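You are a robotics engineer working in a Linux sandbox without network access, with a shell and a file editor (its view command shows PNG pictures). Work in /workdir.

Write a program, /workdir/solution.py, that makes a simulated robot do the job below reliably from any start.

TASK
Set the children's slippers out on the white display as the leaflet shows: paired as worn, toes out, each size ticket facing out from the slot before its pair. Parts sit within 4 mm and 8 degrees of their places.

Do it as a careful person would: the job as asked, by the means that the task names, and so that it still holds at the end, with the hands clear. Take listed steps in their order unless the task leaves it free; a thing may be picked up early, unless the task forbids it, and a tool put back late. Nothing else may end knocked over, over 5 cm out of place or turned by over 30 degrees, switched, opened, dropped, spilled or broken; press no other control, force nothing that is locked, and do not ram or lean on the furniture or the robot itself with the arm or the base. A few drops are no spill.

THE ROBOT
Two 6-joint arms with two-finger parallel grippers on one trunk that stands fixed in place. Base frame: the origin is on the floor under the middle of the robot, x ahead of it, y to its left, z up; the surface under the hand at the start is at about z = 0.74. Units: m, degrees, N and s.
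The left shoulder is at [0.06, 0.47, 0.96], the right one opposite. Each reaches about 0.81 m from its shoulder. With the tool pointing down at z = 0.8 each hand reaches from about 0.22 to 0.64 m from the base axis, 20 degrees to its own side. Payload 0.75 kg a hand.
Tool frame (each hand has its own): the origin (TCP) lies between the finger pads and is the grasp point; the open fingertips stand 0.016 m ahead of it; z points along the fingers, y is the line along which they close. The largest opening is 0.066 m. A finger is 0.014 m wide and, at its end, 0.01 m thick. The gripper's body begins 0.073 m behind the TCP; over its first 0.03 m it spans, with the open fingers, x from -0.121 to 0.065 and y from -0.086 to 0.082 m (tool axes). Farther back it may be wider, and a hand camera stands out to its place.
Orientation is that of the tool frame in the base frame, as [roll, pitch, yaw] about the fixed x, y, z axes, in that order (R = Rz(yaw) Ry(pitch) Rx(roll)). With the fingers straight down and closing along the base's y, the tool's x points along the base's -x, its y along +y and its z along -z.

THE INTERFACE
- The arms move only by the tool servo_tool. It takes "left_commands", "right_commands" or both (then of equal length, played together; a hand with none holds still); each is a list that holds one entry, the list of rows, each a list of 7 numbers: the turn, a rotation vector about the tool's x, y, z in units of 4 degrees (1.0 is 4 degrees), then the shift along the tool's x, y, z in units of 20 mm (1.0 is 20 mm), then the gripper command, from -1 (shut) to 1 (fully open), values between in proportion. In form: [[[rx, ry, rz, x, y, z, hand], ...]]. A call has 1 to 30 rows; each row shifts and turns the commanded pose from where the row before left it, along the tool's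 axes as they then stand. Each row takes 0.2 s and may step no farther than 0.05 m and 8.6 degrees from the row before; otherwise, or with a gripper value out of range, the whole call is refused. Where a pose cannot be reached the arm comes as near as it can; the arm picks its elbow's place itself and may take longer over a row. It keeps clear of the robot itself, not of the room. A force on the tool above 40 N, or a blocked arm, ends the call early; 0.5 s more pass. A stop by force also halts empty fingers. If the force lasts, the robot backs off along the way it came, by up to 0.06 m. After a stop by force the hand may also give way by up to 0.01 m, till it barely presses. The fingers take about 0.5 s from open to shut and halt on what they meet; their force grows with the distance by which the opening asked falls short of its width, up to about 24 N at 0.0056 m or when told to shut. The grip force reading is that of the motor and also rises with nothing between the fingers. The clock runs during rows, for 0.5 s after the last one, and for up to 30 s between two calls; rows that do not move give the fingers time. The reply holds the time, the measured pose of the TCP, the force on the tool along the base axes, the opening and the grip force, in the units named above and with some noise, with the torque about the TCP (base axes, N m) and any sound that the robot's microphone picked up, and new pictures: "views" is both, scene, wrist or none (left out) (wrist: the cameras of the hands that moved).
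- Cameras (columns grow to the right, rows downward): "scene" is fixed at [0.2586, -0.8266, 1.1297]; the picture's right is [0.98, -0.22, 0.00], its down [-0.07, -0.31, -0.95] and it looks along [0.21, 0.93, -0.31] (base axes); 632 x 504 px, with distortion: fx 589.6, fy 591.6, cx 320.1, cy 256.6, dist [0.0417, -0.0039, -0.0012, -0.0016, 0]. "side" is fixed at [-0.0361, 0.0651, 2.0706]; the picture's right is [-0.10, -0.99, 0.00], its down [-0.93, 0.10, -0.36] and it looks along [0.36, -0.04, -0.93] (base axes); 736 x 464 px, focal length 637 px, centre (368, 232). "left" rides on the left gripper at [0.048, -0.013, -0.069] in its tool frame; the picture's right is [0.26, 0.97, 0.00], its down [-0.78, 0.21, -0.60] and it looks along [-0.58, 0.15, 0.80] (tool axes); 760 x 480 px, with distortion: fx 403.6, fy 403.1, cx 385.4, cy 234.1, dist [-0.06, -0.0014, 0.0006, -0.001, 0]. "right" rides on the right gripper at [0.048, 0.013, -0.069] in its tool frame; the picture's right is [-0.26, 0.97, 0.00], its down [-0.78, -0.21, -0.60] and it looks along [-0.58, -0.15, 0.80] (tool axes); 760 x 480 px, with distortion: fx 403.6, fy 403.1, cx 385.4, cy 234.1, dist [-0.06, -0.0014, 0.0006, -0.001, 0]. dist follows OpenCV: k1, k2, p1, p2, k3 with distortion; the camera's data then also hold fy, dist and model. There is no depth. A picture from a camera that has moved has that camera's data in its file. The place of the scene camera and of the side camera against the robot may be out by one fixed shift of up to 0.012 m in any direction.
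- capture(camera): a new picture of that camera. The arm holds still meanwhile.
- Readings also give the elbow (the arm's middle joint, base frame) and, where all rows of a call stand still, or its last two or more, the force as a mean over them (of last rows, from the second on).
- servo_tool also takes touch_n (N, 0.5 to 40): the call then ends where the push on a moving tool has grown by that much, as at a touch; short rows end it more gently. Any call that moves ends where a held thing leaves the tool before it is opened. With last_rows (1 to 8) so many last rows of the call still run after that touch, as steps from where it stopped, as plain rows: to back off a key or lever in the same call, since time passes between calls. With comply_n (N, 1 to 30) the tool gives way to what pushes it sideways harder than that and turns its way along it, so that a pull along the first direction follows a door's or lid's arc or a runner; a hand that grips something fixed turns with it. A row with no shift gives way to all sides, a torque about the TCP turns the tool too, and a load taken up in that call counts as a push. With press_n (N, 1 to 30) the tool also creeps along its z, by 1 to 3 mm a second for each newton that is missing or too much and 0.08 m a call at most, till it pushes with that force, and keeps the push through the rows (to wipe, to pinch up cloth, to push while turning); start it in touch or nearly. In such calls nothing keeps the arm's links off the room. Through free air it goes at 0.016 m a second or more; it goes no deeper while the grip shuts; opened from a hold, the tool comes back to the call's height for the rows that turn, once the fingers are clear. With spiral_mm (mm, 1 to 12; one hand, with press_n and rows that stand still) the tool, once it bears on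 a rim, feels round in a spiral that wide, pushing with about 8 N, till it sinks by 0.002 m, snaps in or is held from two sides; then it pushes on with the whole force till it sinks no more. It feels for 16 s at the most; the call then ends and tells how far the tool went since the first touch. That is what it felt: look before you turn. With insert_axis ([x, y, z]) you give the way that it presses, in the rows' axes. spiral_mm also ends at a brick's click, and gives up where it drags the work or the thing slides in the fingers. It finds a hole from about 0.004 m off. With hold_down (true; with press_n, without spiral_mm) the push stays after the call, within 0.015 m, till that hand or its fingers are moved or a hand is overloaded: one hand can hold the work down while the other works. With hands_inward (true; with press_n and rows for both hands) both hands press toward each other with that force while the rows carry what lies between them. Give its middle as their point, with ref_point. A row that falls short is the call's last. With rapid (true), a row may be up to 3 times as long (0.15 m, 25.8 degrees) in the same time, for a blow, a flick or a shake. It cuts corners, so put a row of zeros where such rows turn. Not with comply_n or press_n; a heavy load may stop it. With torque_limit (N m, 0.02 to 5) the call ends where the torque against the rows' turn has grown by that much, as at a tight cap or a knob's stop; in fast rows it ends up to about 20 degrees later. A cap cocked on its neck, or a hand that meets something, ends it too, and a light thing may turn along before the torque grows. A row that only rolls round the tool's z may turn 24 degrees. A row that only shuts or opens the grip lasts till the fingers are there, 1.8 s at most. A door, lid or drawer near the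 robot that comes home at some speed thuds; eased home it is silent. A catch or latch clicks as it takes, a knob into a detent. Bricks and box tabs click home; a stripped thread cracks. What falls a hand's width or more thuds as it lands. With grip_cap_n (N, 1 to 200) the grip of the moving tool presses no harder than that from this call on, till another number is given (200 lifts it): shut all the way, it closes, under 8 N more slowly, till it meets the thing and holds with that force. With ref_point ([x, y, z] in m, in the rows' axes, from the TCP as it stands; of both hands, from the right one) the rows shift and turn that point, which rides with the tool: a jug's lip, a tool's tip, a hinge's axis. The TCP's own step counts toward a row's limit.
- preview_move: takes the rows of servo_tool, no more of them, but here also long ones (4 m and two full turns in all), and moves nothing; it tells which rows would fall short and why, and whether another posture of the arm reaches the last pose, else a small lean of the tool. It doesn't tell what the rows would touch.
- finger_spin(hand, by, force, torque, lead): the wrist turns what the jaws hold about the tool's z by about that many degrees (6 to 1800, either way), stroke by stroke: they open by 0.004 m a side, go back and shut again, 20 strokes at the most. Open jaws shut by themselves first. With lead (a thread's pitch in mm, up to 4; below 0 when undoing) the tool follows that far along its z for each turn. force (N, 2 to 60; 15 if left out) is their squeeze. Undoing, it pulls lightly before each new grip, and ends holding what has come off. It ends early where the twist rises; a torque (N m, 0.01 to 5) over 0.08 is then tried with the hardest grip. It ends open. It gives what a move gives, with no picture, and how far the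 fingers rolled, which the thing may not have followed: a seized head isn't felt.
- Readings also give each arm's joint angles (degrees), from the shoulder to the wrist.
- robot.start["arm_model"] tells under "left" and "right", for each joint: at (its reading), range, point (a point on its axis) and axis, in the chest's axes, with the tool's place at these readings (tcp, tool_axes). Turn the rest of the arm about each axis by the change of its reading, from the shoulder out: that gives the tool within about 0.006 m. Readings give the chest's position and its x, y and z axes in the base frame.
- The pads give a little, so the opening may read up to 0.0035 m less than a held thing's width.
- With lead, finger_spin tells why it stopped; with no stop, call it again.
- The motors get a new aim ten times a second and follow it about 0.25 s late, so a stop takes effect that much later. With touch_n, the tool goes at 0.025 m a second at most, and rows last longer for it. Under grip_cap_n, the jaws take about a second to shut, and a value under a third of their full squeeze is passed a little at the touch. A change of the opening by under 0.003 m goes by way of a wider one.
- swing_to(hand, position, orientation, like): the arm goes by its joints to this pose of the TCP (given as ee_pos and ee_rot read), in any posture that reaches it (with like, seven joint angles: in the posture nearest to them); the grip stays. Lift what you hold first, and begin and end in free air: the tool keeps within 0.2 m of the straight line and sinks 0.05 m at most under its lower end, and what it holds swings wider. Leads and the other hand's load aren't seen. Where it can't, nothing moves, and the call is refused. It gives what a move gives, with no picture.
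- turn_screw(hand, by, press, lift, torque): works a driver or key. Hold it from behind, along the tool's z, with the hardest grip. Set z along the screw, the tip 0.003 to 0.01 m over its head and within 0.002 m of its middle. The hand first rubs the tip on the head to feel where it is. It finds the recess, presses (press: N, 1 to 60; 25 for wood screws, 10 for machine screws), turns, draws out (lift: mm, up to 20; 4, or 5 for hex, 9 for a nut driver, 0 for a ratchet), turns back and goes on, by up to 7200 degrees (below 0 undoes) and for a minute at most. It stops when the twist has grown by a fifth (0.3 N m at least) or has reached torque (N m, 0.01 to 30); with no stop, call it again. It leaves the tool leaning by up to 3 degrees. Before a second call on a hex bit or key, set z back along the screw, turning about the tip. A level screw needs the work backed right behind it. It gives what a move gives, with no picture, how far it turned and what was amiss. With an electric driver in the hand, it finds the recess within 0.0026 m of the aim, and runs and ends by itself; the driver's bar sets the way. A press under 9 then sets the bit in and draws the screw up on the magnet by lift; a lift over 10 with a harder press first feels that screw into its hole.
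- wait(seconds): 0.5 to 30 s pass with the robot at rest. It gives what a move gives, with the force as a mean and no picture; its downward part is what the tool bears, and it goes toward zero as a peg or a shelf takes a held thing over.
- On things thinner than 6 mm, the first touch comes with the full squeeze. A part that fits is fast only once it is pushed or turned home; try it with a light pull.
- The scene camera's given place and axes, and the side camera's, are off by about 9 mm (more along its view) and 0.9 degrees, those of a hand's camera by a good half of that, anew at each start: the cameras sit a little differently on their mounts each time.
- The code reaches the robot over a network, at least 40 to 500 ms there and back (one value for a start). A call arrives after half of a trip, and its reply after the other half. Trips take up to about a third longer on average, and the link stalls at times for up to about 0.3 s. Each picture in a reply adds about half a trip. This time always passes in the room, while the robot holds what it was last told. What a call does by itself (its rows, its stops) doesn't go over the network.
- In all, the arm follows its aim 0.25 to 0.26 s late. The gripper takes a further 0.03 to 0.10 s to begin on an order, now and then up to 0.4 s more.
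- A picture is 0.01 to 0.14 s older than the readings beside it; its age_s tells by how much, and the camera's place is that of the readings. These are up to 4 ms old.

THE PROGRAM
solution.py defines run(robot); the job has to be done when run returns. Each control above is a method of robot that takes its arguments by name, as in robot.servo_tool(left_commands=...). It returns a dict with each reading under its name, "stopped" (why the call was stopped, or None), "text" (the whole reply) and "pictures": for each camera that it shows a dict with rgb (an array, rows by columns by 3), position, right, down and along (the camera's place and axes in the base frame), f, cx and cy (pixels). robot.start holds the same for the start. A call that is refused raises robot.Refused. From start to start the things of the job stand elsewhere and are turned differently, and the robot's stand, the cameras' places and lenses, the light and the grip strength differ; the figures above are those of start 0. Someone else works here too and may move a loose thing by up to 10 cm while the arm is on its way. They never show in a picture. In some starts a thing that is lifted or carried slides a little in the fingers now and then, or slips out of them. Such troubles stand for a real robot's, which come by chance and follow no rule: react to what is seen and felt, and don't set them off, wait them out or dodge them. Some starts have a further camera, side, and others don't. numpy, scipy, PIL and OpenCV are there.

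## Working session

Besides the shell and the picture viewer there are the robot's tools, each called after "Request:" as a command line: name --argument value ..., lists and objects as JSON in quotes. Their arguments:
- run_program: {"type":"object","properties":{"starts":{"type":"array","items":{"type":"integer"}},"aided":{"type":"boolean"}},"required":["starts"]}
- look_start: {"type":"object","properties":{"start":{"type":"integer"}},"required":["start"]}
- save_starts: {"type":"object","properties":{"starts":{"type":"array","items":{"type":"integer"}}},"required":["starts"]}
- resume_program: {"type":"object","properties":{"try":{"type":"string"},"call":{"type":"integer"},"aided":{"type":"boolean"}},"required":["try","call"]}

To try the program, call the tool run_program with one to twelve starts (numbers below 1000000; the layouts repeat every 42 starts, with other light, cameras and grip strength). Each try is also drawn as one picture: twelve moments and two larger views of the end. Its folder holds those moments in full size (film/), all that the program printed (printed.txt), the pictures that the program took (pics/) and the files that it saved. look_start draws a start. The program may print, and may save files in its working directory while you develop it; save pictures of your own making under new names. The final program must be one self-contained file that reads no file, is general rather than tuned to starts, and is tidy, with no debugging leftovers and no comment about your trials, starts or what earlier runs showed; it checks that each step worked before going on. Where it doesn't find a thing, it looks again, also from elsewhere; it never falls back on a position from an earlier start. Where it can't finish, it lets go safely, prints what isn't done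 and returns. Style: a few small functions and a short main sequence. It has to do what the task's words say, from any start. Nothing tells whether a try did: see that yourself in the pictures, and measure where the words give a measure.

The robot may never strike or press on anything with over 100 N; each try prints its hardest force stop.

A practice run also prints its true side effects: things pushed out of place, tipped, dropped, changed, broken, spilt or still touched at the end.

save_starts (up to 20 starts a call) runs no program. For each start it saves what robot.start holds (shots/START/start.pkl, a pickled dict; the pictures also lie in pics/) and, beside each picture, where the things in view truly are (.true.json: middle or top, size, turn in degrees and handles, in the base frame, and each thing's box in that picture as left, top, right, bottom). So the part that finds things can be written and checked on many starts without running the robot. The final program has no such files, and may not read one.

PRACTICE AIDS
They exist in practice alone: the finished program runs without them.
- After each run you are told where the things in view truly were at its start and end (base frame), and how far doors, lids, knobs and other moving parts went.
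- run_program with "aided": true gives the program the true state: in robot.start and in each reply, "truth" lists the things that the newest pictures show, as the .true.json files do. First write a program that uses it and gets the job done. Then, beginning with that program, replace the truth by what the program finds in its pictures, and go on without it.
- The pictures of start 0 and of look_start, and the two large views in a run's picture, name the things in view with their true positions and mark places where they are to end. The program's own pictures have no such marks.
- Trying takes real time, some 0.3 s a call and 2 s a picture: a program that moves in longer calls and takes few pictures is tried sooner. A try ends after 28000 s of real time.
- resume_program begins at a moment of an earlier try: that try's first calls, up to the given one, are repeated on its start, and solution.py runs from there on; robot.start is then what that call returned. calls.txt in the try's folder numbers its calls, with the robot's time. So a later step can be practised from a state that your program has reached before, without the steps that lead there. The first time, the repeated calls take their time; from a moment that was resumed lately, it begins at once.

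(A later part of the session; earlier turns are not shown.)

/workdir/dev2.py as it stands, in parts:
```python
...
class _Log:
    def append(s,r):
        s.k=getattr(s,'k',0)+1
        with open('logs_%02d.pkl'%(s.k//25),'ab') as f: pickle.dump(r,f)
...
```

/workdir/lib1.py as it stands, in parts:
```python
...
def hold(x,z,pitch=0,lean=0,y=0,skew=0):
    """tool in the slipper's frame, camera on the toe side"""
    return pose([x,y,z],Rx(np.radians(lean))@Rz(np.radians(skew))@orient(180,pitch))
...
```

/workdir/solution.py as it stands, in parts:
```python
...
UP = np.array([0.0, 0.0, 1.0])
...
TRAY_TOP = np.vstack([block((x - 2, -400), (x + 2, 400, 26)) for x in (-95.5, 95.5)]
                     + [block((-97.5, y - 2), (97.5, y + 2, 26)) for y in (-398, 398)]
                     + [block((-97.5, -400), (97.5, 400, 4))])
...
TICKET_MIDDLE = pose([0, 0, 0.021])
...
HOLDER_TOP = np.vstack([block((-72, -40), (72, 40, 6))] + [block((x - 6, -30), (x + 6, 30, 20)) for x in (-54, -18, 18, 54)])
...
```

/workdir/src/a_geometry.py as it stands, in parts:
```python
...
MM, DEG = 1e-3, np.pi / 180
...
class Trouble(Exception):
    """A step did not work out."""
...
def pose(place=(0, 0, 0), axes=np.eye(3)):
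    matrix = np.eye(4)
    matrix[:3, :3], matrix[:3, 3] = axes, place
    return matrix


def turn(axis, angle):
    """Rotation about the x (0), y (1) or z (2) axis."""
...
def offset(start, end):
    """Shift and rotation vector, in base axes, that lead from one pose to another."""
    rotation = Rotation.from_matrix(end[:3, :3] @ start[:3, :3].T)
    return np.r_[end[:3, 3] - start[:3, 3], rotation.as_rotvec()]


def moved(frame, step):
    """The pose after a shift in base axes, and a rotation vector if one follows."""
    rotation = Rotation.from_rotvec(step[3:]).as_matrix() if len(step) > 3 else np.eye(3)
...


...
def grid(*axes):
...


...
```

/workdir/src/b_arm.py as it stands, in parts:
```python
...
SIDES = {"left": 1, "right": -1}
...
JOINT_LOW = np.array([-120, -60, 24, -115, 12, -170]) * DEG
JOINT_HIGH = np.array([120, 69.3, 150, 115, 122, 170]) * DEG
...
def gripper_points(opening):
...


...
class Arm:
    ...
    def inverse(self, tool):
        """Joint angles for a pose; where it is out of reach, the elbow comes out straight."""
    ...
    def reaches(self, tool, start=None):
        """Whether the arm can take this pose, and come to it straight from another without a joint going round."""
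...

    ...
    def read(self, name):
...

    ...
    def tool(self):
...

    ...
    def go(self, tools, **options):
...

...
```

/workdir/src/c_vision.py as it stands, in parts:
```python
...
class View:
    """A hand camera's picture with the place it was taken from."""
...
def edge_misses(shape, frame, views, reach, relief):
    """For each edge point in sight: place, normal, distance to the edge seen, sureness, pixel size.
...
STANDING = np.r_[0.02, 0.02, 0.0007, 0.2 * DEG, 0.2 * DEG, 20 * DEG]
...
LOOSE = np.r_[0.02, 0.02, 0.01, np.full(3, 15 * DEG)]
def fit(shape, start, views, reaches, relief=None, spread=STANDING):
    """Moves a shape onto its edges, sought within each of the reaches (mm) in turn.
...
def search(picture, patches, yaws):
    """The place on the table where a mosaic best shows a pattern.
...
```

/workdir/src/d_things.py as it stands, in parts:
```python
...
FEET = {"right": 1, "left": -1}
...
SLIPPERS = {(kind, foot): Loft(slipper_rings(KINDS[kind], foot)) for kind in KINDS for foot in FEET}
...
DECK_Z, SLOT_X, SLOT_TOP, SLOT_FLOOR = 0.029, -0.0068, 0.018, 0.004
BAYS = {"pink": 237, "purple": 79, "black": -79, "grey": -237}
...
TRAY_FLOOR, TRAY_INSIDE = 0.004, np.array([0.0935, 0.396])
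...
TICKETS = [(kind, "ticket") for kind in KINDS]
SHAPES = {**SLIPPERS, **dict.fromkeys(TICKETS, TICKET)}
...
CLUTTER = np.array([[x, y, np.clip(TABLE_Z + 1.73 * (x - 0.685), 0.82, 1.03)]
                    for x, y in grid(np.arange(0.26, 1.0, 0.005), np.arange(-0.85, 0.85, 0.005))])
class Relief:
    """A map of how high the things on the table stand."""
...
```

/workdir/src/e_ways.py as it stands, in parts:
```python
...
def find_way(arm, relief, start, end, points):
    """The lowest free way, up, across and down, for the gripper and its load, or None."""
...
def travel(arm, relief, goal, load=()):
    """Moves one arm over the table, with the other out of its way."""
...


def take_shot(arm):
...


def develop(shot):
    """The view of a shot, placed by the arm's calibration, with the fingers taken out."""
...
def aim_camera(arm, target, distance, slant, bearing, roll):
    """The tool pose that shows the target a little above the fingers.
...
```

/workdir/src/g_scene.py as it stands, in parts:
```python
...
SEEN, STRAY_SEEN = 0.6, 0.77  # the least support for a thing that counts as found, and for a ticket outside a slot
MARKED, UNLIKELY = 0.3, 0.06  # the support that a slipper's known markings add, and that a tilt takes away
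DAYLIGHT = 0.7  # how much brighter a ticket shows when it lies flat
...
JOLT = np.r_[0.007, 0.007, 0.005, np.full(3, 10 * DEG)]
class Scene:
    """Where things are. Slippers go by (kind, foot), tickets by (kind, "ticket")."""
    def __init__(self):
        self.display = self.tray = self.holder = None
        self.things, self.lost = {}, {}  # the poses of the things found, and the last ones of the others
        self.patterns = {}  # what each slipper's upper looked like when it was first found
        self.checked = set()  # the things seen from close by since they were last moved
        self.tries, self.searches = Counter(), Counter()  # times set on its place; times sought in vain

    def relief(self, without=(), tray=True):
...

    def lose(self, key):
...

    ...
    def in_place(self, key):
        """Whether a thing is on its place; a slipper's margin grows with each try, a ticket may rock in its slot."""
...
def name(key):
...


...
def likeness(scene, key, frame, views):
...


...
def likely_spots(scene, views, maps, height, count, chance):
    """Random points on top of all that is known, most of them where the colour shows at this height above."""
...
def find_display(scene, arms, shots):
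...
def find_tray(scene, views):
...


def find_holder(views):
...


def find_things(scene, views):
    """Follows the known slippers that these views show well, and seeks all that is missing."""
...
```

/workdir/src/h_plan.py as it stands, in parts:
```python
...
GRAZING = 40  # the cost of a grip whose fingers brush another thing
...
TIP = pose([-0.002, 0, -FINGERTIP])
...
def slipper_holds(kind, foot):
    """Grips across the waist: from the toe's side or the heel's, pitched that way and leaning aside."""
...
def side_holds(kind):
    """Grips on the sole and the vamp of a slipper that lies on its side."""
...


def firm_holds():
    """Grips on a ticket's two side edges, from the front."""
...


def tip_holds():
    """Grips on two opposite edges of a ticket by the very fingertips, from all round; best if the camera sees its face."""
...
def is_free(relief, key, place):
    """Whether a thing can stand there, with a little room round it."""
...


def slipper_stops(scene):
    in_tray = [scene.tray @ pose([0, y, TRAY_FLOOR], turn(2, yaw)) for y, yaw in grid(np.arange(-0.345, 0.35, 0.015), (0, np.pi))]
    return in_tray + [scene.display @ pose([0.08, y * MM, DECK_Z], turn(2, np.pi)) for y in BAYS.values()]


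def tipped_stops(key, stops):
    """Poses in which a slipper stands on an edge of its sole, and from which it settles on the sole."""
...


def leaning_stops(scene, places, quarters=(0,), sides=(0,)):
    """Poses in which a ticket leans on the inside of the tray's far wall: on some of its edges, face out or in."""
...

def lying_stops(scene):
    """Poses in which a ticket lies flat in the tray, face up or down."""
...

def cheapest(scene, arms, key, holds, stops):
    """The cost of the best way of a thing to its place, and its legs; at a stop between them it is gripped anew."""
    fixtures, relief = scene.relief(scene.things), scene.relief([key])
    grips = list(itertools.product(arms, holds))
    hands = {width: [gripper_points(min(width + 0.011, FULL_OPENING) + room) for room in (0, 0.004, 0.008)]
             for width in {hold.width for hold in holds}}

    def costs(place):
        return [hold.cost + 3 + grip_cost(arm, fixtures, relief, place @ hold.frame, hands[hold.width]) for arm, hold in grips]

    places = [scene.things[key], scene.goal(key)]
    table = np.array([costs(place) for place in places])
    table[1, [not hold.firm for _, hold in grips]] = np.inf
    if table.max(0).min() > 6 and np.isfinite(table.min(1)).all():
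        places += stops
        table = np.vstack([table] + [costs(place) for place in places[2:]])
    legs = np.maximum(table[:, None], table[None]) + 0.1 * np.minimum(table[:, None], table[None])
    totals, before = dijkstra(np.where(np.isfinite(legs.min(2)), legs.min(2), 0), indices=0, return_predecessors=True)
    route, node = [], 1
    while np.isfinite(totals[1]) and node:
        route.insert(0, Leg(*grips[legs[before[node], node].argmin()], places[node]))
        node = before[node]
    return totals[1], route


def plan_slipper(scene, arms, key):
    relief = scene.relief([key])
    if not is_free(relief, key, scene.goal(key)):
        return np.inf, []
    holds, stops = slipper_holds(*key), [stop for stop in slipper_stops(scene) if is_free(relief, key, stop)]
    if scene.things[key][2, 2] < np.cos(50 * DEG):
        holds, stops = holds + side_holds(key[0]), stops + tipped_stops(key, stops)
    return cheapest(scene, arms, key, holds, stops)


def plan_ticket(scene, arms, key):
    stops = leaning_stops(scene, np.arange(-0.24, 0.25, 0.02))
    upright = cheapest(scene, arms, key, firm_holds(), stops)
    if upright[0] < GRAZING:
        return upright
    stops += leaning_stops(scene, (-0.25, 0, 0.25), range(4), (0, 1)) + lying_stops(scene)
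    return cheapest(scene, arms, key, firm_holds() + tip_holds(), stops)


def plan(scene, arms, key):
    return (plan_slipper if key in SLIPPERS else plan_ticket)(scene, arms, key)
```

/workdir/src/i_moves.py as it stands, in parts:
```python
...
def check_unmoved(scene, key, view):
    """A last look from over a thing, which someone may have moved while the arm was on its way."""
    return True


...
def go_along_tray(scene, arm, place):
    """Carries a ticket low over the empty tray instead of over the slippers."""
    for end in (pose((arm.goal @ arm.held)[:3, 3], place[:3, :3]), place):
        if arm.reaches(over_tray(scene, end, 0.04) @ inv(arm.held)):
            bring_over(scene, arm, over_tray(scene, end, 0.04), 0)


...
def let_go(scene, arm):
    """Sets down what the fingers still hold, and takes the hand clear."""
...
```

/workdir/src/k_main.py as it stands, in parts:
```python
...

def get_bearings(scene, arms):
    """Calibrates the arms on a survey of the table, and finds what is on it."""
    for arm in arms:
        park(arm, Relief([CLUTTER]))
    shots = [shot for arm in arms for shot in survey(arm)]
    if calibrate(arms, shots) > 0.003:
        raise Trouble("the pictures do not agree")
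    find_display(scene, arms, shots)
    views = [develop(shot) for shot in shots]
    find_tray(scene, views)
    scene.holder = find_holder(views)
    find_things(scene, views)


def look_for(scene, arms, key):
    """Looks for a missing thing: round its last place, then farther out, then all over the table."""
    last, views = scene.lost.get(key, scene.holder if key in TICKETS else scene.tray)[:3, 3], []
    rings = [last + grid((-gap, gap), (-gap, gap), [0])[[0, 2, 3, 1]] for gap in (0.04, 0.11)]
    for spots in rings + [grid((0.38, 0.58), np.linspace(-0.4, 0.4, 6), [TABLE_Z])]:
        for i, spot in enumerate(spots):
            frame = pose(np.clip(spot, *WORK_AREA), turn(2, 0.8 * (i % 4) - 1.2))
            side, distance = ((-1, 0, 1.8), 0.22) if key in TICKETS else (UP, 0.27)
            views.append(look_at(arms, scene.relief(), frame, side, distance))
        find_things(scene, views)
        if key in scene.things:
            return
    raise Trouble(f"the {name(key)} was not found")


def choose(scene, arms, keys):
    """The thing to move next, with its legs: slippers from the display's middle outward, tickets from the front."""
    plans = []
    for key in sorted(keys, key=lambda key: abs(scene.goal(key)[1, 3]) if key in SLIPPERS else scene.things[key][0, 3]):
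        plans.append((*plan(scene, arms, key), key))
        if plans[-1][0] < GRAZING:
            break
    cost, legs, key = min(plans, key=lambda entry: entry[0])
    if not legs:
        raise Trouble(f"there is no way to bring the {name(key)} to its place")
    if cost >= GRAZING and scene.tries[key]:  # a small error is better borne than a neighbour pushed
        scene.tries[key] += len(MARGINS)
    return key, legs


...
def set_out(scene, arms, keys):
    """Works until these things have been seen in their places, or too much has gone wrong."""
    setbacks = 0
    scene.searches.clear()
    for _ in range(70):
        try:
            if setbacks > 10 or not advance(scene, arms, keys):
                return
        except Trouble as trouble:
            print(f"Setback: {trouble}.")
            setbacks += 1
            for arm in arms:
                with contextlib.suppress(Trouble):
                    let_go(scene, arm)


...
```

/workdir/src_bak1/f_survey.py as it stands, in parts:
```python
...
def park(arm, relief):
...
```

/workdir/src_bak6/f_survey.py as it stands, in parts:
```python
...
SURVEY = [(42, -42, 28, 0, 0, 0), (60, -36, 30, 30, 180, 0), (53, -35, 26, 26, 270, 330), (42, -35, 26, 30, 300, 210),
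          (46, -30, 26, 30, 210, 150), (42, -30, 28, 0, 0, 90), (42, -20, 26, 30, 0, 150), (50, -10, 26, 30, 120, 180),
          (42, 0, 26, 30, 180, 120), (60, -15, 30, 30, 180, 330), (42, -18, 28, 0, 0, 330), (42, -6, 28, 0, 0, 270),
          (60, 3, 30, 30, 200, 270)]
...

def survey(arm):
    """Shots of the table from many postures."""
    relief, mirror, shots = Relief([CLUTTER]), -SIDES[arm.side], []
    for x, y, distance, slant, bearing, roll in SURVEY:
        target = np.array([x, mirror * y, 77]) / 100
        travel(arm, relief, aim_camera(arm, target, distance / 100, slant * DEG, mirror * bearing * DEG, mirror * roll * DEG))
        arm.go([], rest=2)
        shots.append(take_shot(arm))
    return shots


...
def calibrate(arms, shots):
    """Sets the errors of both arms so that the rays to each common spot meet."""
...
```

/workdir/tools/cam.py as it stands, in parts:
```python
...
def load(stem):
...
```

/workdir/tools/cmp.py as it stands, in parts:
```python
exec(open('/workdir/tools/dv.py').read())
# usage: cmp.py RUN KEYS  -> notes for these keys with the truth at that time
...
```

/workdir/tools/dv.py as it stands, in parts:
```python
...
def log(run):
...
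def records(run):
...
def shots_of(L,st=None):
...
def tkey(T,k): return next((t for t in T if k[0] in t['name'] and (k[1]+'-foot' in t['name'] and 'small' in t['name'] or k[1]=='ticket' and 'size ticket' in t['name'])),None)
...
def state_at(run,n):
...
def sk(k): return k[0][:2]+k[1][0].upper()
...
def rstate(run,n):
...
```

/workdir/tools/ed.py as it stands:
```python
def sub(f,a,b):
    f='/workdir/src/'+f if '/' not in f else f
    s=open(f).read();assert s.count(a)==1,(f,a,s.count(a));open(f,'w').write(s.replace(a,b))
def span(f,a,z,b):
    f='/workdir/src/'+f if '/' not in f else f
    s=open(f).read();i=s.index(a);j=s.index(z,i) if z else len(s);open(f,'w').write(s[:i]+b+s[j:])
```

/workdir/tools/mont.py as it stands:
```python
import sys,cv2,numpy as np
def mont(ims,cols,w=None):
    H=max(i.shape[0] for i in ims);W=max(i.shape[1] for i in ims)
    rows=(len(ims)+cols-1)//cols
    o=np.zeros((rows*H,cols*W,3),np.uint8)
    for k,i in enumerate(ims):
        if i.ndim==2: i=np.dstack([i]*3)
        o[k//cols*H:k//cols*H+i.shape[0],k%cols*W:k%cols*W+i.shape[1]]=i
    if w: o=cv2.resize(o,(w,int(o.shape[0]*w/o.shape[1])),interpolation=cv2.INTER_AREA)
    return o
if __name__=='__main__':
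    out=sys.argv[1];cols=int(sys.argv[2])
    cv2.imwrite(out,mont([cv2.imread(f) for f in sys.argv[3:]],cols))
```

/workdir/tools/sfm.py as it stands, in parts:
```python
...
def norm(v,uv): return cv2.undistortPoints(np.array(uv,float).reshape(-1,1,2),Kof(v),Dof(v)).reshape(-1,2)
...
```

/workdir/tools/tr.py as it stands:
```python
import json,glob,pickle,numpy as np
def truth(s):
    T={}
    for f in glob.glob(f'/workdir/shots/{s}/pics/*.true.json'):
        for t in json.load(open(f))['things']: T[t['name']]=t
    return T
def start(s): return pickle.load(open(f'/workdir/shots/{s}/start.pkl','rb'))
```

```bash
cd /workdir; cat > /tmp/a5.py <<'E'
exec(open('/workdir/tools/dv.py').read())
D=pickle.load(open('/tmp/last.pkl','rb'));ch=np.random.default_rng(1);rows=[]
for run,n,key,sd,vd,sh in D:
    sc=Scene();sc.__dict__.update(sd);v=View.__new__(View);v.__dict__.update(vd)
    v.shade=cv2.GaussianBlur(np.log(v.rgb.astype(np.float32)+15),(0,0),.8)
    f=sc.things[key];rel=sc.relief([key]);res=[]
    for gap_ in (0,8,15,30,60):
        a=ch.uniform(0,7);g=moved(f,np.r_[gap_*MM*np.cos(a),gap_*MM*np.sin(a),0,0,0,ch.normal()*.05*(gap_>0)])
        t=time.time();F=fit(SHAPES[key],g,[v],(5,3,2) if key in SLIPPERS else (3,2,1.5),rel,STANDING if key in SLIPPERS else LOOSE)
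        found,off=edge_misses(SHAPES[key],F.frame,[v],2*MM,rel)
        res.append((F.support,norm(offset(g,F.frame)[:3])*1e3,likeness(sc,key,F.frame,[v]) if key in SLIPPERS else 0,len(found),off))
    rows.append((run,n,sk(key),sh,np.degrees(np.arccos(-v.tool[2,2])),np.array(res)))
pickle.dump(rows,open('/tmp/rows.pkl','wb'))
for T in (False,True):
    R=[r for r in rows if (r[2][2]=='T')==T];print('tickets' if T else 'slippers',len(R))
    for r in sorted(R,key=lambda r:r[5][0,0])[:22]: print(r[0][9:],r[1],r[2],'%.0f tilt%.0f'%(r[3],r[4]),r[5][0],'| moved',r[5][1:,0],r[5][1:,1].round(0))
    X=np.array([r[5] for r in R if r[3]<3]);print('shift max',np.sort(X[:,0,1])[-6:],'like',np.percentile(X[:,0,2],[0,5,25,50]))
    for i in range(1,5): print(i,'support',np.percentile(X[:,i,0],[50,75,90,97]),'shift',np.percentile(X[:,i,1],[3,10,25,50]))
E
python3 /tmp/a5.py
```

```text
slippers 95
78 134 puR 29 tilt24 [ 0.19  1.13  0.02 52.   52.  ] | moved [0.16 0.26 0.31 0.25] [3. 2. 3. 2.]
57 243 blR 97 tilt34 [ 0.21  0.49 -0.05 49.   49.  ] | moved [0.25 0.24 0.26 0.23] [1. 2. 5. 3.]
69 382 grR 45 tilt34 [ 0.27  0.27 -0.01 50.   50.  ] | moved [0.3  0.23 0.29 0.43] [6. 2. 1. 3.]
63 235 piR 0 tilt12 [ 0.55  2.12  0.4  76.   76.  ] | moved [0.43 0.23 0.39 0.35] [5. 2. 3. 7.]
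60 324 grR 0 tilt0 [ 0.55  0.97  0.64 60.   61.  ] | moved [0.49 0.27 0.38 0.14] [5. 4. 1. 8.]
63 342 grR 0 tilt0 [ 0.55  0.63  0.41 57.   57.  ] | moved [0.36 0.42 0.24 0.19] [3. 2. 1. 2.]
69 223 piR 0 tilt12 [ 0.56  2.24  0.5  89.   89.  ] | moved [0.57 0.39 0.29 0.19] [4. 2. 1. 2.]
57 280 blR 0 tilt34 [ 0.56  3.45  0.35 49.   49.  ] | moved [0.46 0.34 0.3  0.22] [8. 3. 8. 6.]
69 414 grR 0 tilt38 [ 0.56  2.01  0.31 49.   50.  ] | moved [0.61 0.3  0.58 0.34] [3. 6. 9. 1.]
78 1005 puL 0 tilt42 [ 0.56  1.99  0.34 52.   53.  ] | moved [0.57 0.43 0.33 0.33] [10.  4.  2.  3.]
57 390 grR 0 tilt12 [ 0.57  2.15  0.21 57.   58.  ] | moved [0.64 0.41 0.36 0.25] [3. 4. 2. 4.]
69 362 grR 0 tilt0 [ 0.57  4.01  0.01 62.   62.  ] | moved [0.48 0.49 0.24 0.21] [5. 1. 1. 0.]
78 332 grR 0 tilt34 [ 0.58  1.06  0.35 51.   51.  ] | moved [0.62 0.61 0.31 0.3 ] [1. 4. 3. 4.]
49 319 grR 0 tilt1 [ 0.59  1.78  0.28 55.   55.  ] | moved [0.33 0.51 0.33 0.23] [2. 4. 3. 2.]
78 397 grL 0 tilt27 [ 0.59  1.98  0.17 51.   52.  ] | moved [0.44 0.61 0.32 0.33] [3. 4. 8. 6.]
78 649 puL 0 tilt50 [ 0.59  5.61  0.19 52.   53.  ] | moved [0.4  0.37 0.31 0.43] [5. 7. 4. 5.]
63 310 blL 0 tilt57 [ 0.59  3.   -0.02 37.   37.  ] | moved [0.39 0.29 0.17 0.37] [6. 2. 5. 3.]
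57 213 piR 0 tilt12 [ 0.59  2.57  0.43 80.   80.  ] | moved [0.59 0.21 0.39 0.2 ] [5. 3. 1. 3.]
69 123 puR 0 tilt13 [ 0.6   2.05  0.51 58.   59.  ] | moved [0.26 0.26 0.18 0.21] [1. 1. 1. 5.]
63 203 piL 0 tilt12 [ 0.6   1.41  0.67 78.   79.  ] | moved [0.54 0.35 0.21 0.31] [5. 3. 1. 5.]
78 312 grR 0 tilt0 [ 0.6   1.25  0.46 60.   60.  ] | moved [0.52 0.32 0.37 0.26] [4. 3. 3. 4.]
49 417 grL 0 tilt34 [ 0.61  2.09  0.09 47.   47.  ] | moved [0.53 0.39 0.46 0.49] [2. 3. 4. 2.]
shift max [5.61 5.71 6.28 7.5  8.34 8.67] like [-0.02  0.01  0.14  0.33]
1 support [0.52 0.61 0.66 0.7 ] shift [0.87 1.55 2.32 3.79]
2 support [0.35 0.43 0.55 0.62] shift [0.78 1.14 1.78 2.86]
3 support [0.3  0.35 0.4  0.58] shift [0.5  0.73 1.58 2.71]
4 support [0.27 0.35 0.41 0.45] shift [0.69 1.49 2.09 3.27]
tickets 49
63 1113 blT 0 tilt33 [0. 0. 0. 0. 0.] | moved [0.15 0.26 0.28 0.02] [2. 4. 1. 1.]
69 653 blT 0 tilt45 [ 0.64  0.18  0.   17.   25.  ] | moved [0.22 0.   0.   0.1 ] [1. 0. 0. 2.]
78 1048 puT 0 tilt50 [ 0.69  1.21  0.   35.   45.  ] | moved [0.33 0.   0.05 0.23] [1. 0. 1. 3.]
49 599 piT 0 tilt45 [ 0.7   1.14  0.   24.   32.  ] | moved [0.46 0.   0.25 0.07] [1. 0. 5. 4.]
57 648 blT 0 tilt40 [ 0.72  0.47  0.   24.   32.  ] | moved [0.25 0.   0.   0.  ] [1. 0. 0. 0.]
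69 585 piT 0 tilt40 [ 0.73  0.65  0.   27.   35.  ] | moved [0.59 0.01 0.   0.  ] [0. 0. 0. 0.]
63 946 blT 0 tilt45 [ 0.74  0.29  0.   27.   35.  ] | moved [0.54 0.02 0.04 0.03] [3. 1. 2. 2.]
63 905 piT 0 tilt23 [ 0.76  1.08  0.   36.   44.  ] | moved [0.4  0.53 0.5  0.  ] [2. 5. 3. 0.]
63 559 puT 0 tilt41 [ 0.76  1.39  0.   33.   42.  ] | moved [0.62 0.53 0.14 0.12] [1. 8. 0. 5.]
69 484 puT 0 tilt35 [ 0.78  0.93  0.   36.   44.  ] | moved [0.61 0.   0.   0.  ] [3. 0. 0. 0.]
49 450 puT 0 tilt40 [ 0.78  1.48  0.   42.   50.  ] | moved [0.59 0.   0.23 0.  ] [3. 0. 1. 0.]
49 702 blT 0 tilt44 [ 0.79  0.51  0.   36.   44.  ] | moved [0.43 0.07 0.14 0.  ] [2. 1. 6. 0.]
63 773 piT 0 tilt40 [ 0.79  1.13  0.   37.   45.  ] | moved [0.59 0.   0.34 0.  ] [1. 0. 4. 0.]
78 1075 puT 0 tilt40 [ 0.79  1.22  0.   45.   53.  ] | moved [0.32 0.38 0.   0.13] [2. 0. 0. 0.]
78 1158 piT 0 tilt45 [ 0.8  1.4  0.  43.  51. ] | moved [0.45 0.64 0.   0.  ] [2. 1. 0. 0.]
63 531 puT 0 tilt35 [ 0.81  0.76  0.   43.   51.  ] | moved [0.48 0.44 0.   0.16] [1. 1. 0. 1.]
49 484 puT 0 tilt32 [ 0.83  0.4   0.   51.   59.  ] | moved [0.48 0.47 0.28 0.  ] [8. 6. 5. 0.]
78 1227 blT 0 tilt45 [ 0.83  0.7   0.   50.   58.  ] | moved [0.45 0.09 0.09 0.  ] [4. 1. 4. 0.]
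57 556 piT 0 tilt30 [ 0.84  1.71  0.   84.   91.  ] | moved [0.29 0.23 0.53 0.  ] [2. 1. 2. 0.]
49 730 blT 0 tilt31 [ 0.84  0.65  0.   52.   59.  ] | moved [0.35 0.31 0.   0.25] [2. 4. 0. 2.]
49 627 piT 0 tilt32 [ 0.84  0.38  0.   52.   59.  ] | moved [0.44 0.36 0.41 0.  ] [ 1. 10.  8.  0.]
63 812 piT 0 tilt34 [ 0.85  1.36  0.   74.   79.  ] | moved [0.61 0.65 0.34 0.34] [3. 2. 2. 1.]
shift max [1.51 1.62 1.71 2.08 2.11 2.3 ] like [0. 0. 0. 0.]
1 support [0.45 0.54 0.6  0.66] shift [0.59 0.86 1.43 2.4 ]
2 support [0.36 0.44 0.48 0.64] shift [0.   0.   1.05 2.7 ]
3 support [0.2  0.3  0.41 0.52] shift [0.   0.   0.38 2.23]
4 support [0.03 0.14 0.29 0.33] shift [0.   0.   0.   1.14]
```

```bash
cd /workdir; cp -r src src_bak7; cat > /tmp/e1.py <<'E'
import sys;sys.path.insert(0,'/workdir/tools')
from ed import sub,span
sub('i_moves.py','''    """A last look from over a thing, which someone may have moved while the arm was on its way."""
    return True
''','''    """A last look from over a thing, which someone may have moved. Where this view is too poor, it asks only once."""
    found = fit(SHAPES[key], scene.things[key], [view], (4, 3, 2), scene.relief([key]))
    scene.doubted = key if found.support < GLIMPSED and scene.doubted != key else None
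    if scene.doubted:
        raise Trouble(f"the {name(key)} seems to have been moved")
''')
sub('g_scene.py','''MARKED, UNLIKELY =''','''GLIMPSED = 0.45  # the same for a thing that is seen in part, between the fingers
MARKED, UNLIKELY =''')
sub('g_scene.py','''        self.tries, self.searches =''','''        self.doubted = None  # the thing that the last look before a grip did not show
        self.tries, self.searches =''')
sub('h_plan.py','''def slipper_stops(scene):
    in_tray = [scene.tray @ pose([0, y, TRAY_FLOOR], turn(2, yaw)) for y, yaw in grid(np.arange(-0.345, 0.35, 0.015), (0, np.pi))]
    return in_tray + [scene.display @ pose([0.08, y * MM, DECK_Z], turn(2, np.pi)) for y in BAYS.values()]
''','''def slipper_stops(scene, key):
    """The free places for a slipper, along the tray and in the middle of each bay."""
    stops = [scene.tray @ pose([0, y, TRAY_FLOOR], turn(2, yaw)) for y, yaw in grid(np.arange(-0.345, 0.35, 0.015), (0, np.pi))]
    stops += [scene.display @ pose([0.08, y * MM, DECK_Z], turn(2, np.pi)) for y in BAYS.values()]
    relief = scene.relief([key])
    return [stop for stop in stops if is_free(relief, key, stop)]
''')
sub('h_plan.py','''def cheapest(scene, arms, key, holds, stops):
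    """The cost of the best way of a thing to its place, and''','''def cheapest(scene, arms, key, goal, holds, stops):
    """The cost of the best way of a thing to a goal, and''')
sub('h_plan.py','places = [scene.things[key], scene.goal(key)]','places = [scene.things[key], goal]')
span('h_plan.py','def plan_slipper',None,'''def plan_slipper(scene, arms, key):
    if not is_free(scene.relief([key]), key, scene.goal(key)):
        return np.inf, []
    holds, stops = slipper_holds(*key), slipper_stops(scene, key)
    if scene.things[key][2, 2] < np.cos(50 * DEG):
        holds, stops = holds + side_holds(key[0]), stops + tipped_stops(key, stops)
    return cheapest(scene, arms, key, scene.goal(key), holds, stops)


def plan_ticket(scene, arms, key):
    stops = leaning_stops(scene, np.arange(-0.24, 0.25, 0.02))
    upright = cheapest(scene, arms, key, scene.goal(key), firm_holds(), stops)
    if upright[0] < GRAZING:
        return upright
    stops += leaning_stops(scene, (-0.25, 0, 0.25), range(4), (0, 1)) + lying_stops(scene)
    return cheapest(scene, arms, key, scene.goal(key), firm_holds() + tip_holds(), stops)


def plan(scene, arms, key):
    return (plan_slipper if key in SLIPPERS else plan_ticket)(scene, arms, key)


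def plan_aside(scene, arms, key):
    """The legs that take a slipper to the nearest free stop."""
    stops = sorted(slipper_stops(scene, key), key=lambda stop: norm(offset(scene.things[key], stop)))
    return cheapest(scene, arms, key, stops[0], slipper_holds(*key), stops)[1] if stops else []


def in_the_way(scene, arms, key, cost):
    """The neighbours, farther out on the deck, without which a slipper could be gripped much better."""
    goal, found = scene.goal(key), []
    for other in [other for other in SLIPPERS if other in scene.things and abs(scene.goal(other)[1, 3]) > abs(goal[1, 3])]:
        if norm(offset(goal, scene.things[other])[:3]) < 0.1:
            frame = scene.things.pop(other)
            found += [other] * bool(plan(scene, arms, key)[0] < min(cost - 1.5, GRAZING))
            scene.things[other] = frame
    return found
''')
sub('k_main.py','''    if cost >= GRAZING and scene.tries[key]:''','''    for other in in_the_way(scene, arms, key, cost) if key in SLIPPERS and scene.tries[key] > 1 else []:
        aside = plan_aside(scene, arms, other)
        if aside:
            return other, aside
    if cost >= GRAZING and scene.tries[key]:''')
E
python3 /tmp/e1.py; grep -n "def advance" -A24 src/k_main.py
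```

```text
57:def advance(scene, arms, keys):
58-    """Does the next thing that is needed to have these things in place: seeks, checks or moves one."""
59-    missing = [key for key in SHAPES if key not in scene.things and scene.searches[key] < 2]
60-    free = [key for key in keys if key in scene.things and not scene.is_covered(key, scene.things[key])]
61-    unchecked = [key for key in free if scene.in_place(key) and key not in scene.checked]
62-    astray = [key for key in free if not scene.in_place(key)]
63-    if missing:
64-        scene.searches[missing[0]] += 1
65-        look_for(scene, arms, missing[0])
66-        scene.searches[missing[0]] = 0
67-    elif unchecked:
68-        inspect(scene, arms, unchecked[0])
69-    elif astray:
70-        key, legs = choose(scene, arms, astray)
71-        before = scene.things[key]
72-        inspect(scene, [legs[0].arm], key)
73-        if not scene.in_place(key) and norm(offset(before, scene.things[key])[:3]) < 0.005:
74-            carry(scene, key, legs[0])
75-    return bool(missing or unchecked or astray)
76-
77-
78-def set_out(scene, arms, keys):
79-    """Works until these things have been seen in their places, or too much has gone wrong."""
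80-    setbacks = 0
81-    scene.searches.clear()
```

```bash
cd /workdir; cat > /tmp/e2.py <<'E'
import sys;sys.path.insert(0,'/workdir/tools')
from ed import sub,span
sub('k_main.py','''        if not scene.in_place(key) and norm(offset(before, scene.things[key])[:3]) < 0.005:
''','''        if not (key in astray and scene.in_place(key)) and norm(offset(before, scene.things[key])[:3]) < 0.005:
''')
span('k_main.py','def get_bearings','def look_for','''def read_survey(scene, arms, shots):
    """Calibrates the arms on these shots, and finds what is on the table."""
    if calibrate(arms, shots) > 0.003:
        raise Trouble("the pictures do not agree")
    find_display(scene, arms, shots)
    views = [develop(shot) for shot in shots]
    find_tray(scene, views)
    scene.holder = find_holder(views)
    find_things(scene, views)


def get_bearings(scene, arms):
    """Surveys the table; if that does not show enough, once more from other places."""
    shots = []
    for arm in arms:
        park(arm, Relief([CLUTTER]))
    for shift in ((0, 0, 0), (-0.03, -0.02, -0.01)):
        try:
            shots += [shot for arm in arms for shot in survey(arm, shift)]
            return read_survey(scene, arms, shots)
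        except Trouble as trouble:
            print(f"Setback: {trouble}.")
    raise Trouble("the table could not be made out")


''')
sub('f_survey.py','''def survey(arm):
    """Shots of the table from many postures."""''','''def survey(arm, shift):
    """Shots of the table from many postures, all shifted alike."""''')
sub('f_survey.py','''        target = np.array([x, mirror * y, 77]) / 100
''','''        target = (np.array([x, y, 77]) / 100 + shift) * [1, mirror, 1]
''')
sub('k_main.py','''    except Trouble as trouble:
        print(f"Giving up: {trouble}.")
''','''    except (Trouble, robot.Refused) as trouble:
        print(f"Giving up: {trouble}.")
        clear_hands(scene, arms)
''')
sub('k_main.py','''            for arm in arms:
                with contextlib.suppress(Trouble):
                    let_go(scene, arm)
''','''            clear_hands(scene, arms)
''')
open('/workdir/src/i_moves.py','a').write('''

def clear_hands(scene, arms):
    for arm in arms:
        with contextlib.suppress(Trouble, arm.robot.Refused):
            let_go(scene, arm)
''')
E
python3 /tmp/e2.py; cat > /tmp/a6.py <<'E'
exec(open('/workdir/tools/dv.py').read())
K={sk(k):k for k in SHAPES}
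def hd(leg):
    z=leg.hold.frame[:3,2];return leg.arm.side[0]+'%d/%d'%(round(np.degrees(np.arcsin(-z[0]))),round(np.degrees(np.arctan2(z[1],-z[2]))))+str(leg.place[:3,3].round(3))
for run in('033_start78','033_start63','033_start57'):
    sc,A=state_at(run,50)
    for a in A:
        for errs in (np.zeros(12),a.errors.copy()):
            a.errors=errs
            for shift in ((0,0,0),(-.03,-.02,-.01)):
                m=-SIDES[a.side];rel=Relief([CLUTTER]);bad=[];cur=a.home
                for i,(x,y,d,s,b,r) in enumerate(SURVEY):
                    t=aim_camera(a,(np.array([x,y,77])/100+shift)*[1,m,1],d/100,s*DEG,m*b*DEG,m*r*DEG)
                    w=find_way(a,rel,cur,t,gripper_points(.066));cur=t
                    if not a.reaches(t) or w is None: bad.append((i,a.reaches(t),w is None))
                if bad: print(run,a.side,errs.any(),shift,bad)
run='033_start78'
for n in (520,566):
    sc,A=state_at(run,n);print(n,{sk(k):v for k,v in sc.tries.items()})
    for step in range(7):
        astray=[k for k in SLIPPERS if not sc.in_place(k)]
        if not astray: break
        key,legs=choose(sc,A,astray);print('  ',sk(key),[hd(l) for l in legs]);sc.things[key]=legs[0].place;sc.tries[key]+=norm(offset(legs[0].place,sc.goal(key)))<1e-6
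D=pickle.load(open('/tmp/last.pkl','rb'));o=[]
for run,n,key,sd,vd,sh in D:
    sc=Scene();sc.__dict__.update(sd);v=View.__new__(View);v.__dict__.update(vd);v.shade=cv2.GaussianBlur(np.log(v.rgb.astype(np.float32)+15),(0,0),.8)
    o.append((round(fit(SHAPES[key],sc.things[key],[v],(4,3,2),sc.relief([key])).support,2),sk(key),round(sh)))
print(sorted(o)[:14])
E
python3 /tmp/a6.py
```

```text
Traceback (most recent call last):
  File "/tmp/a6.py", line 6, in <module>
    sc,A=state_at(run,50)
         ~~~~~~~~^^^^^^^^
  File "<string>", line 73, in state_at
IndexError: list index out of range
```

```bash
cd /workdir; sed -i 's/state_at(run,50)/rstate(run,50)/' /tmp/a6.py; time python3 /tmp/a6.py
```

```text
033_start78 left False (-0.03, -0.02, -0.01) [(4, False, False)]
033_start78 left True (-0.03, -0.02, -0.01) [(4, False, False)]
033_start78 right False (-0.03, -0.02, -0.01) [(4, False, False)]
033_start78 right True (-0.03, -0.02, -0.01) [(4, False, False)]
033_start63 left False (-0.03, -0.02, -0.01) [(4, False, False)]
033_start63 left True (-0.03, -0.02, -0.01) [(4, False, False)]
033_start63 right False (-0.03, -0.02, -0.01) [(4, False, False)]
033_start63 right True (-0.03, -0.02, -0.01) [(4, False, False)]
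033_start57 left False (-0.03, -0.02, -0.01) [(4, False, False)]
033_start57 left True (-0.03, -0.02, -0.01) [(4, False, False)]
033_start57 right False (-0.03, -0.02, -0.01) [(4, False, False)]
033_start57 right True (-0.03, -0.02, -0.01) [(4, False, False)]
520 {'puL': np.int64(2), 'puR': np.int64(1), 'piL': np.int64(1), 'piR': np.int64(1), 'blL': np.int64(1), 'grR': np.int64(1), 'grL': np.int64(2), 'blR': np.int64(1)}
   blR ['l50/18[0.66 0.03 0.77]']
566 {'puL': np.int64(2), 'puR': np.int64(1), 'piL': np.int64(1), 'piR': np.int64(1), 'blL': np.int64(1), 'grR': np.int64(1), 'grL': np.int64(2), 'blR': np.int64(6)}
   puR ['l24/12[0.45 0.32 0.74]', 'l0/0[0.45 0.2  0.74]']
   puL ['l34/12[0.66 0.11 0.77]']
   puR ['l24/6[0.66 0.19 0.77]']
[(np.float64(0.0), 'blT', 0), (np.float64(0.21), 'blR', 97), (np.float64(0.21), 'puR', 29), (np.float64(0.3), 'grR', 45), (np.float64(0.54), 'grR', 0), (np.float64(0.54), 'grR', 0), (np.float64(0.55), 'grR', 0), (np.float64(0.55), 'piR', 0), (np.float64(0.55), 'piR', 0), (np.float64(0.56), 'blR', 0), (np.float64(0.56), 'grR', 0), (np.float64(0.57), 'blT', 0), (np.float64(0.58), 'blL', 0), (np.float64(0.58), 'grL', 0)]
real	0m32.270s
user	0m35.769s
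sys	0m1.767s
```

```bash
cd /workdir; cat > /tmp/a7.py <<'E'
exec(open('/workdir/tools/dv.py').read())
AA=[rstate(run,50)[1] for run in('033_start78','033_start63','033_start57')]
for shift in ((0,0,0),(.02,.02,0),(-.02,.02,0),(0,.03,0),(.02,0,0),(.02,-.02,0),(0,.025,-.01),(.015,.015,-.01)):
    worst=99;nw=0
    for A in AA:
        for a in A:
            m=-SIDES[a.side];rel=Relief([CLUTTER]);cur=a.home
            for i,(x,y,d,s,b,r) in enumerate(SURVEY):
                t=aim_camera(a,(np.array([x,y,77])/100+shift)*[1,m,1],d/100,s*DEG,m*b*DEG,m*r*DEG)
                nw+=find_way(a,rel,cur,t,gripper_points(.066)) is None;cur=t;q=a.inverse(t)-a.errors[:6];worst=min(worst,np.minimum(q-JOINT_LOW,JOINT_HIGH-q).min()/DEG)
    print(shift,round(worst,1),nw)
E
python3 /tmp/a7.py
```

```text
(0, 0, 0) 4.3 0
(0.02, 0.02, 0) -13.1 0
(-0.02, 0.02, 0) -5.8 0
(0, 0.03, 0) -13.1 0
(0.02, 0, 0) -1.0 0
(0.02, -0.02, 0) -3.7 0
(0, 0.025, -0.01) -13.1 0
(0.015, 0.015, -0.01) -13.1 0
```

```bash
cd /workdir; cat > /tmp/e3.py <<'E'
import sys;sys.path.insert(0,'/workdir/tools')
from ed import sub,span
sub('f_survey.py','''        travel(arm, relief, aim_camera(arm, target, distance / 100, slant * DEG, mirror * bearing * DEG, mirror * roll * DEG))
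        arm.go([], rest=2)
        shots.append(take_shot(arm))
''','''        tool = aim_camera(arm, target, distance / 100, slant * DEG, mirror * bearing * DEG, mirror * roll * DEG)
        if arm.reaches(tool):
            travel(arm, relief, tool)
            arm.go([], rest=2)
            shots.append(take_shot(arm))
''')
E
python3 /tmp/e3.py; cat src/[a-y]_*.py > /tmp/final.py; python3 - <<'E'
import ast,re
s=open('/tmp/final.py').read();t=ast.parse(s)
names=set()
for n in ast.walk(t):
    if isinstance(n,(ast.FunctionDef,ast.ClassDef)): names.add(n.name)
for n in t.body:
    if isinstance(n,ast.Assign):
        for x in ast.walk(n):
            if isinstance(x,ast.Name) and isinstance(x.ctx,ast.Store): names.add(x.id)
    if isinstance(n,(ast.Import,ast.ImportFrom)): names|={a.asname or a.name for a in n.names}
for n in ast.walk(t):
    if isinstance(n,ast.Attribute) and isinstance(n.ctx,ast.Store): names.add(n.attr)
print([n for n in names if len(re.findall(r'\b'+n+r'\b',s))<2])
L=s.splitlines();print(len(L),[ (i+1,len(l)) for i,l in enumerate(L) if len(l)>132])
print(sorted(((n.end_lineno-n.lineno+1,n.name) for n in ast.walk(t) if isinstance(n,ast.FunctionDef)),reverse=True)[:10])
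print([l for l in L if re.search(r'\b(start \d|trial|run \d|debug|open\(|pickle)',l)])
E
python3 -m pyflakes /tmp/final.py
```

```text
['run']
1727 [(158, 134), (810, 133), (996, 134), (1288, 138)]
[(26, 'slipper_guesses'), (26, 'calibrate'), (23, 'cheapest'), (20, 'find_things'), (19, 'take'), (19, 'follow'), (19, 'advance'), (18, 'find_edges'), (17, 'fit'), (17, 'edge_misses')]
[]
python3.13: No module named pyflakes
```

```bash
cd /workdir; ls runs/033_start57 | head -30; cat > /tmp/a8.py <<'E'
exec(open('/workdir/tools/dv.py').read())
rows=[]
for d in sorted(sum((glob.glob(f'/workdir/runs/{r}_*/') for r in('029','031','033')),[])):
    run=d.split('/')[-2];T={}
    for n in sorted(glob.glob(d+'logs*.pkl'))[-2:]:
        f=open(n,'rb')
        while f.peek(1):
            r=pickle.load(f)
            for k in SHAPES:
                t=tkey(r.get('truth') or [],k)
                if t: T[k]=t
    if len(T)<12: print(run,len(T));continue
    sc,_=state_at(run,99999)
    tk=np.array([np.array(T[k]['centre'][:2])-[0,BAYS[k[0]]*MM] for k in TICKETS]);m=np.median(tk,0);x0=.513+.05*round((m[0]-.506)/.05);y0=.025+.05*round((m[1]-.025)/.05)
    for k in SLIPPERS:
        e=(np.array(T[k]['centre'][:2])-[x0+.0925,y0+(BAYS[k[0]]+37.5*FEET[k[1]])*MM])*1e3
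        me=offset(sc.goal(k),sc.things[k])[:2]*1e3 if k in sc.things else np.zeros(2)
        if norm(e)<10: rows.append((norm(e),run,sk(k),e,me))
rows.sort(key=lambda r:-r[0]);print(len(rows))
for r in rows[:12]: print('%.1f'%r[0],*r[1:])
E=np.array([r[3] for r in rows]);M=np.array([r[4] for r in rows]);print('true mean',E.mean(0),'sd',E.std(0),'meas',M.mean(0),M.std(0),'diff',(E-M).mean(0),(E-M).std(0))
for k in SLIPPERS:
    s=[i for i,r in enumerate(rows) if r[2]==sk(k)];print(sk(k),E[s].mean(0),E[s].std(0),(E-M)[s].mean(0),(E-M)[s].std(0))
E
python3 /tmp/a8.py
```

```text
calls.txt
film
film.png
last.pkl
logs_00.pkl
logs_01.pkl
logs_02.pkl
logs_03.pkl
logs_04.pkl
logs_05.pkl
logs_06.pkl
moves.pkl
notes.txt
pics
printed.txt
solution.py
state.pkl
states.pkl
152
2.9 031_start46 piR [-2.5 -1.5] [-2.04 -0.31]
2.9 033_start69 grL [-2.5  1.5] [-1.76  1.41]
2.9 033_start69 puL [-2.5  1.5] [-1.45  1.61]
2.9 029_start36 blR [ 1.5 -2.5] [ 1.73 -2.24]
2.5 029_start6 piL [-2.5 -0.5] [-2.42 -0.19]
2.5 029_start5 piR [-2.5  0.5] [-1.7   0.17]
2.5 033_start63 grL [-0.5  2.5] [-0.81  1.43]
2.5 029_start36 blL [-0.5  2.5] [-0.02  1.85]
2.5 029_start41 blL [-0.5 -2.5] [ 0.16 -2.13]
2.5 033_start57 grL [-0.5 -2.5] [ 0.07 -2.35]
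2.5 033_start63 blL [2.5 0.5] [2.85 0.68]
2.5 033_start57 blR [ 2.5 -0.5] [ 2.5  -0.29]
true mean [-0.23  0.14] sd [1.04 1.04] meas [-0.3  0.1] [0.99 0.85] diff [0.07 0.04] [0.49 0.61]
piR [-0.87 -0.87] [0.98 0.67] [ 0.12 -0.93] [0.49 0.45]
piL [-0.29  0.45] [1.15 0.69] [0.23 0.49] [0.37 0.46]
puR [-0.03  0.03] [0.99 0.75] [ 0.27 -0.07] [0.45 0.43]
puL [-0.13  0.24] [0.98 0.85] [0.04 0.09] [0.51 0.37]
blR [-0.03  0.18] [1.04 1.22] [-0.1  -0.02] [0.51 0.48]
blL [-0.34  0.24] [0.99 1.16] [-0.35  0.24] [0.43 0.39]
grR [0.03 0.13] [0.94 0.81] [0.13 0.33] [0.29 0.57]
grL [-0.18  0.71] [0.92 1.2 ] [0.21 0.16] [0.53 0.53]
```

```bash
cd /workdir; awk 'length>130{print FILENAME": "FNR": "$0}' src/*.py
```

```text
src/b_arm.py: 79:         return bool(np.all(q > JOINT_LOW) and np.all(q < JOINT_HIGH) and (start is None or np.abs(q - self.inverse(start)).max() < 2))
src/g_scene.py: 28:         fixtures = [(self.display, DISPLAY_TOP), (self.tray, NEIGHBOURS), (self.holder, HOLDER_TOP)] + [(self.tray, TRAY_TOP)] * tray
src/g_scene.py: 95:     return sorted((fit(shape, start, views, reaches, relief, spread) for start in starts), key=lambda found: -found.support)[:count]
src/g_scene.py: 105:         starts = [moved(found.frame, chance.normal(size=6) * np.minimum(scale * JOLT, spread)) for found in best for _ in range(4)]
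src/g_scene.py: 126:                                            ([0], (-4, 0, 4), (3, 2, 1.3, 0.9), 2), ((-1.5, 0, 1.5), (-3, 0, 3), (2, 1.3, 0.9), 1)):
src/g_scene.py: 201:     mask = green - np.maximum(red, blue) > 0.13 if foot == "right" else 2 * np.minimum(red - green, 1) - np.abs(green - blue) > 0.85
src/g_scene.py: 214:             if area * pixel ** 2 > 45 and max(width, height) * pixel < 34 and ray[2] < -0.7 and place[0] < scene.display[0, 3] + 0.19:
src/g_scene.py: 377:     spots, angles = likely_spots(scene, views, maps, 0.005, count, chance), chance.uniform(-np.pi, np.pi, (count, 3)) * [1, 0.5, 0]
src/g_scene.py: 417:         fits += [(way(scene, key, start, near, relief), key) for way in (level_slipper, tilted_slipper) for start in starts if near]
src/h_plan.py: 33:                  @ pose([0, 0, -0.008], turn(2, end) @ turn(1, -pitch * DEG) @ POINTING_DOWN) @ TIP, height, 8 + (pitch / 35) ** 2, False)
src/h_plan.py: 97:             @ pose((0.021 + 0.004 * (quarter % 2)) * UP, turn(0, quarter * np.pi / 2) @ turn(2, side * np.pi)) @ inv(TICKET_MIDDLE)
```

```bash
cd /workdir; cat > /tmp/e4.py <<'E'
import sys;sys.path.insert(0,'/workdir/tools')
from ed import sub,span
sub('b_arm.py','''        return bool(np.all(q > JOINT_LOW) and np.all(q < JOINT_HIGH) and (start is None or np.abs(q - self.inverse(start)).max() < 2))
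''','''        within = np.all(q > JOINT_LOW) and np.all(q < JOINT_HIGH)
        return bool(within and (start is None or np.abs(q - self.inverse(start)).max() < 2))
''')
sub('g_scene.py','''(self.holder, HOLDER_TOP)] + [(self.tray, TRAY_TOP)] * tray
''','''(self.holder, HOLDER_TOP)]
        fixtures += [(self.tray, TRAY_TOP)] * tray
''')
sub('g_scene.py','''    return sorted((fit(shape, start, views, reaches, relief, spread) for start in starts), key=lambda found: -found.support)[:count]
''','''    fits = [fit(shape, start, views, reaches, relief, spread) for start in starts]
    return sorted(fits, key=lambda found: -found.support)[:count]
''')
sub('g_scene.py','''        starts = [moved(found.frame, chance.normal(size=6) * np.minimum(scale * JOLT, spread)) for found in best for _ in range(4)]
''','''        starts = [moved(found.frame, chance.normal(size=6) * np.minimum(scale * JOLT, spread))
                  for found in best for _ in range(4)]
''')
sub('g_scene.py','''                                           ([0], (-4, 0, 4), (3, 2, 1.3, 0.9), 2), ((-1.5,''','''                                           ([0], (-4, 0, 4), (3, 2, 1.3, 0.9), 2),
                                           ((-1.5,''')
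sub('g_scene.py','''    mask = green - np.maximum(red, blue) > 0.13 if foot == "right" else 2 * np.minimum(red - green, 1) - np.abs(green - blue) > 0.85
''','''    if foot == "right":
        mask = green - np.maximum(red, blue) > 0.13
    else:
        mask = 2 * np.minimum(red - green, 1) - np.abs(green - blue) > 0.85
''')
sub('g_scene.py','''            if area * pixel ** 2 > 45 and max(width, height) * pixel < 34 and ray[2] < -0.7 and place[0] < scene.display[0, 3] + 0.19:
''','''            right_size = area * pixel ** 2 > 45 and max(width, height) * pixel < 34
            if right_size and ray[2] < -0.7 and place[0] < scene.display[0, 3] + 0.19:
''')
sub('g_scene.py','''    spots, angles = likely_spots(scene, views, maps, 0.005, count, chance), chance.uniform(-np.pi, np.pi, (count, 3)) * [1, 0.5, 0]
''','''    spots = likely_spots(scene, views, maps, 0.005, count, chance)
    angles = chance.uniform(-np.pi, np.pi, (count, 3)) * [1, 0.5, 0]
''')
sub('g_scene.py','''        fits += [(way(scene, key, start, near, relief), key) for way in (level_slipper, tilted_slipper) for start in starts if near]
''','''        fits += [(way(scene, key, start, near, relief), key)
                 for way in (level_slipper, tilted_slipper) for start in starts if near]
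''')
sub('h_plan.py','''POINTING_DOWN) @ TIP, height, 8 + (pitch / 35) ** 2, False)
''','''POINTING_DOWN) @ TIP,
                 height, 8 + (pitch / 35) ** 2, False)
''')
sub('h_plan.py','''            @ pose((0.021 + 0.004 * (quarter % 2)) * UP, turn(0, quarter * np.pi / 2) @ turn(2, side * np.pi)) @ inv(TICKET_MIDDLE)
''','''            @ pose((0.021 + 0.004 * (quarter % 2)) * UP, turn(0, quarter * np.pi / 2) @ turn(2, side * np.pi))
            @ inv(TICKET_MIDDLE)
''')
E
python3 /tmp/e4.py; cat src/[a-y]_*.py > solution.py; python3 - <<'E'
import ast,builtins
s=open('/workdir/solution.py').read();t=ast.parse(s);g={};exec(compile(s,'solution.py','exec'),g)
import symtable
def walk(tb):
    for y in tb.get_symbols():
        if y.is_global() and y.is_referenced() and y.get_name() not in g and not hasattr(builtins,y.get_name()): print('undefined',y.get_name(),tb.get_name())
    for c in tb.get_children(): walk(c)
walk(symtable.symtable(s,'s','exec'));print('ok',len(s.splitlines()))
E
cat > /tmp/a9.py <<'E'
exec(open('/workdir/tools/dv.py').read())
run='033_start57';L=[]
for r in records(run):
    L.append(r)
    if len(L)==27: break
A,S=shots_of(L);A[0].other,A[1].other=A[1],A[0];sc=Scene();t=time.time();read_survey(sc,A,S);print(len(sc.things),time.time()-t)
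for k in(('pink','left'),('grey','ticket')):
    f=sc.things[k];sc.lose(k);V=[develop(s) for s in S][:13] if k[1]=='ticket' else [develop(s) for s in S][:26:2]
    (find_stray_ticket if k[1]=='ticket' else find_stray_slipper)(sc,[develop(s) for s in S][13:19] if k[1]=='ticket' else V,k);print(k,k in sc.things and offset(f,sc.things[k]))
print(len(side_holds('pink')),plan(sc,A,('purple','left'))[0],plan(sc,A,('purple','ticket'))[0])
E
python3 /tmp/a9.py; rm -rf src_bak8; cp -r src src_bak8
```

```text
undefined kind top
undefined foot top
undefined x top
undefined y top
undefined z top
undefined signs top
undefined pair top
ok 1740
12 32.423075675964355
('pink', 'left') [ 0. -0. -0. -0. -0. -0.]
('grey', 'ticket') [-0. -0.  0. -0. -0.  0.]
12 6.754257519909646 6.745428148678185
```

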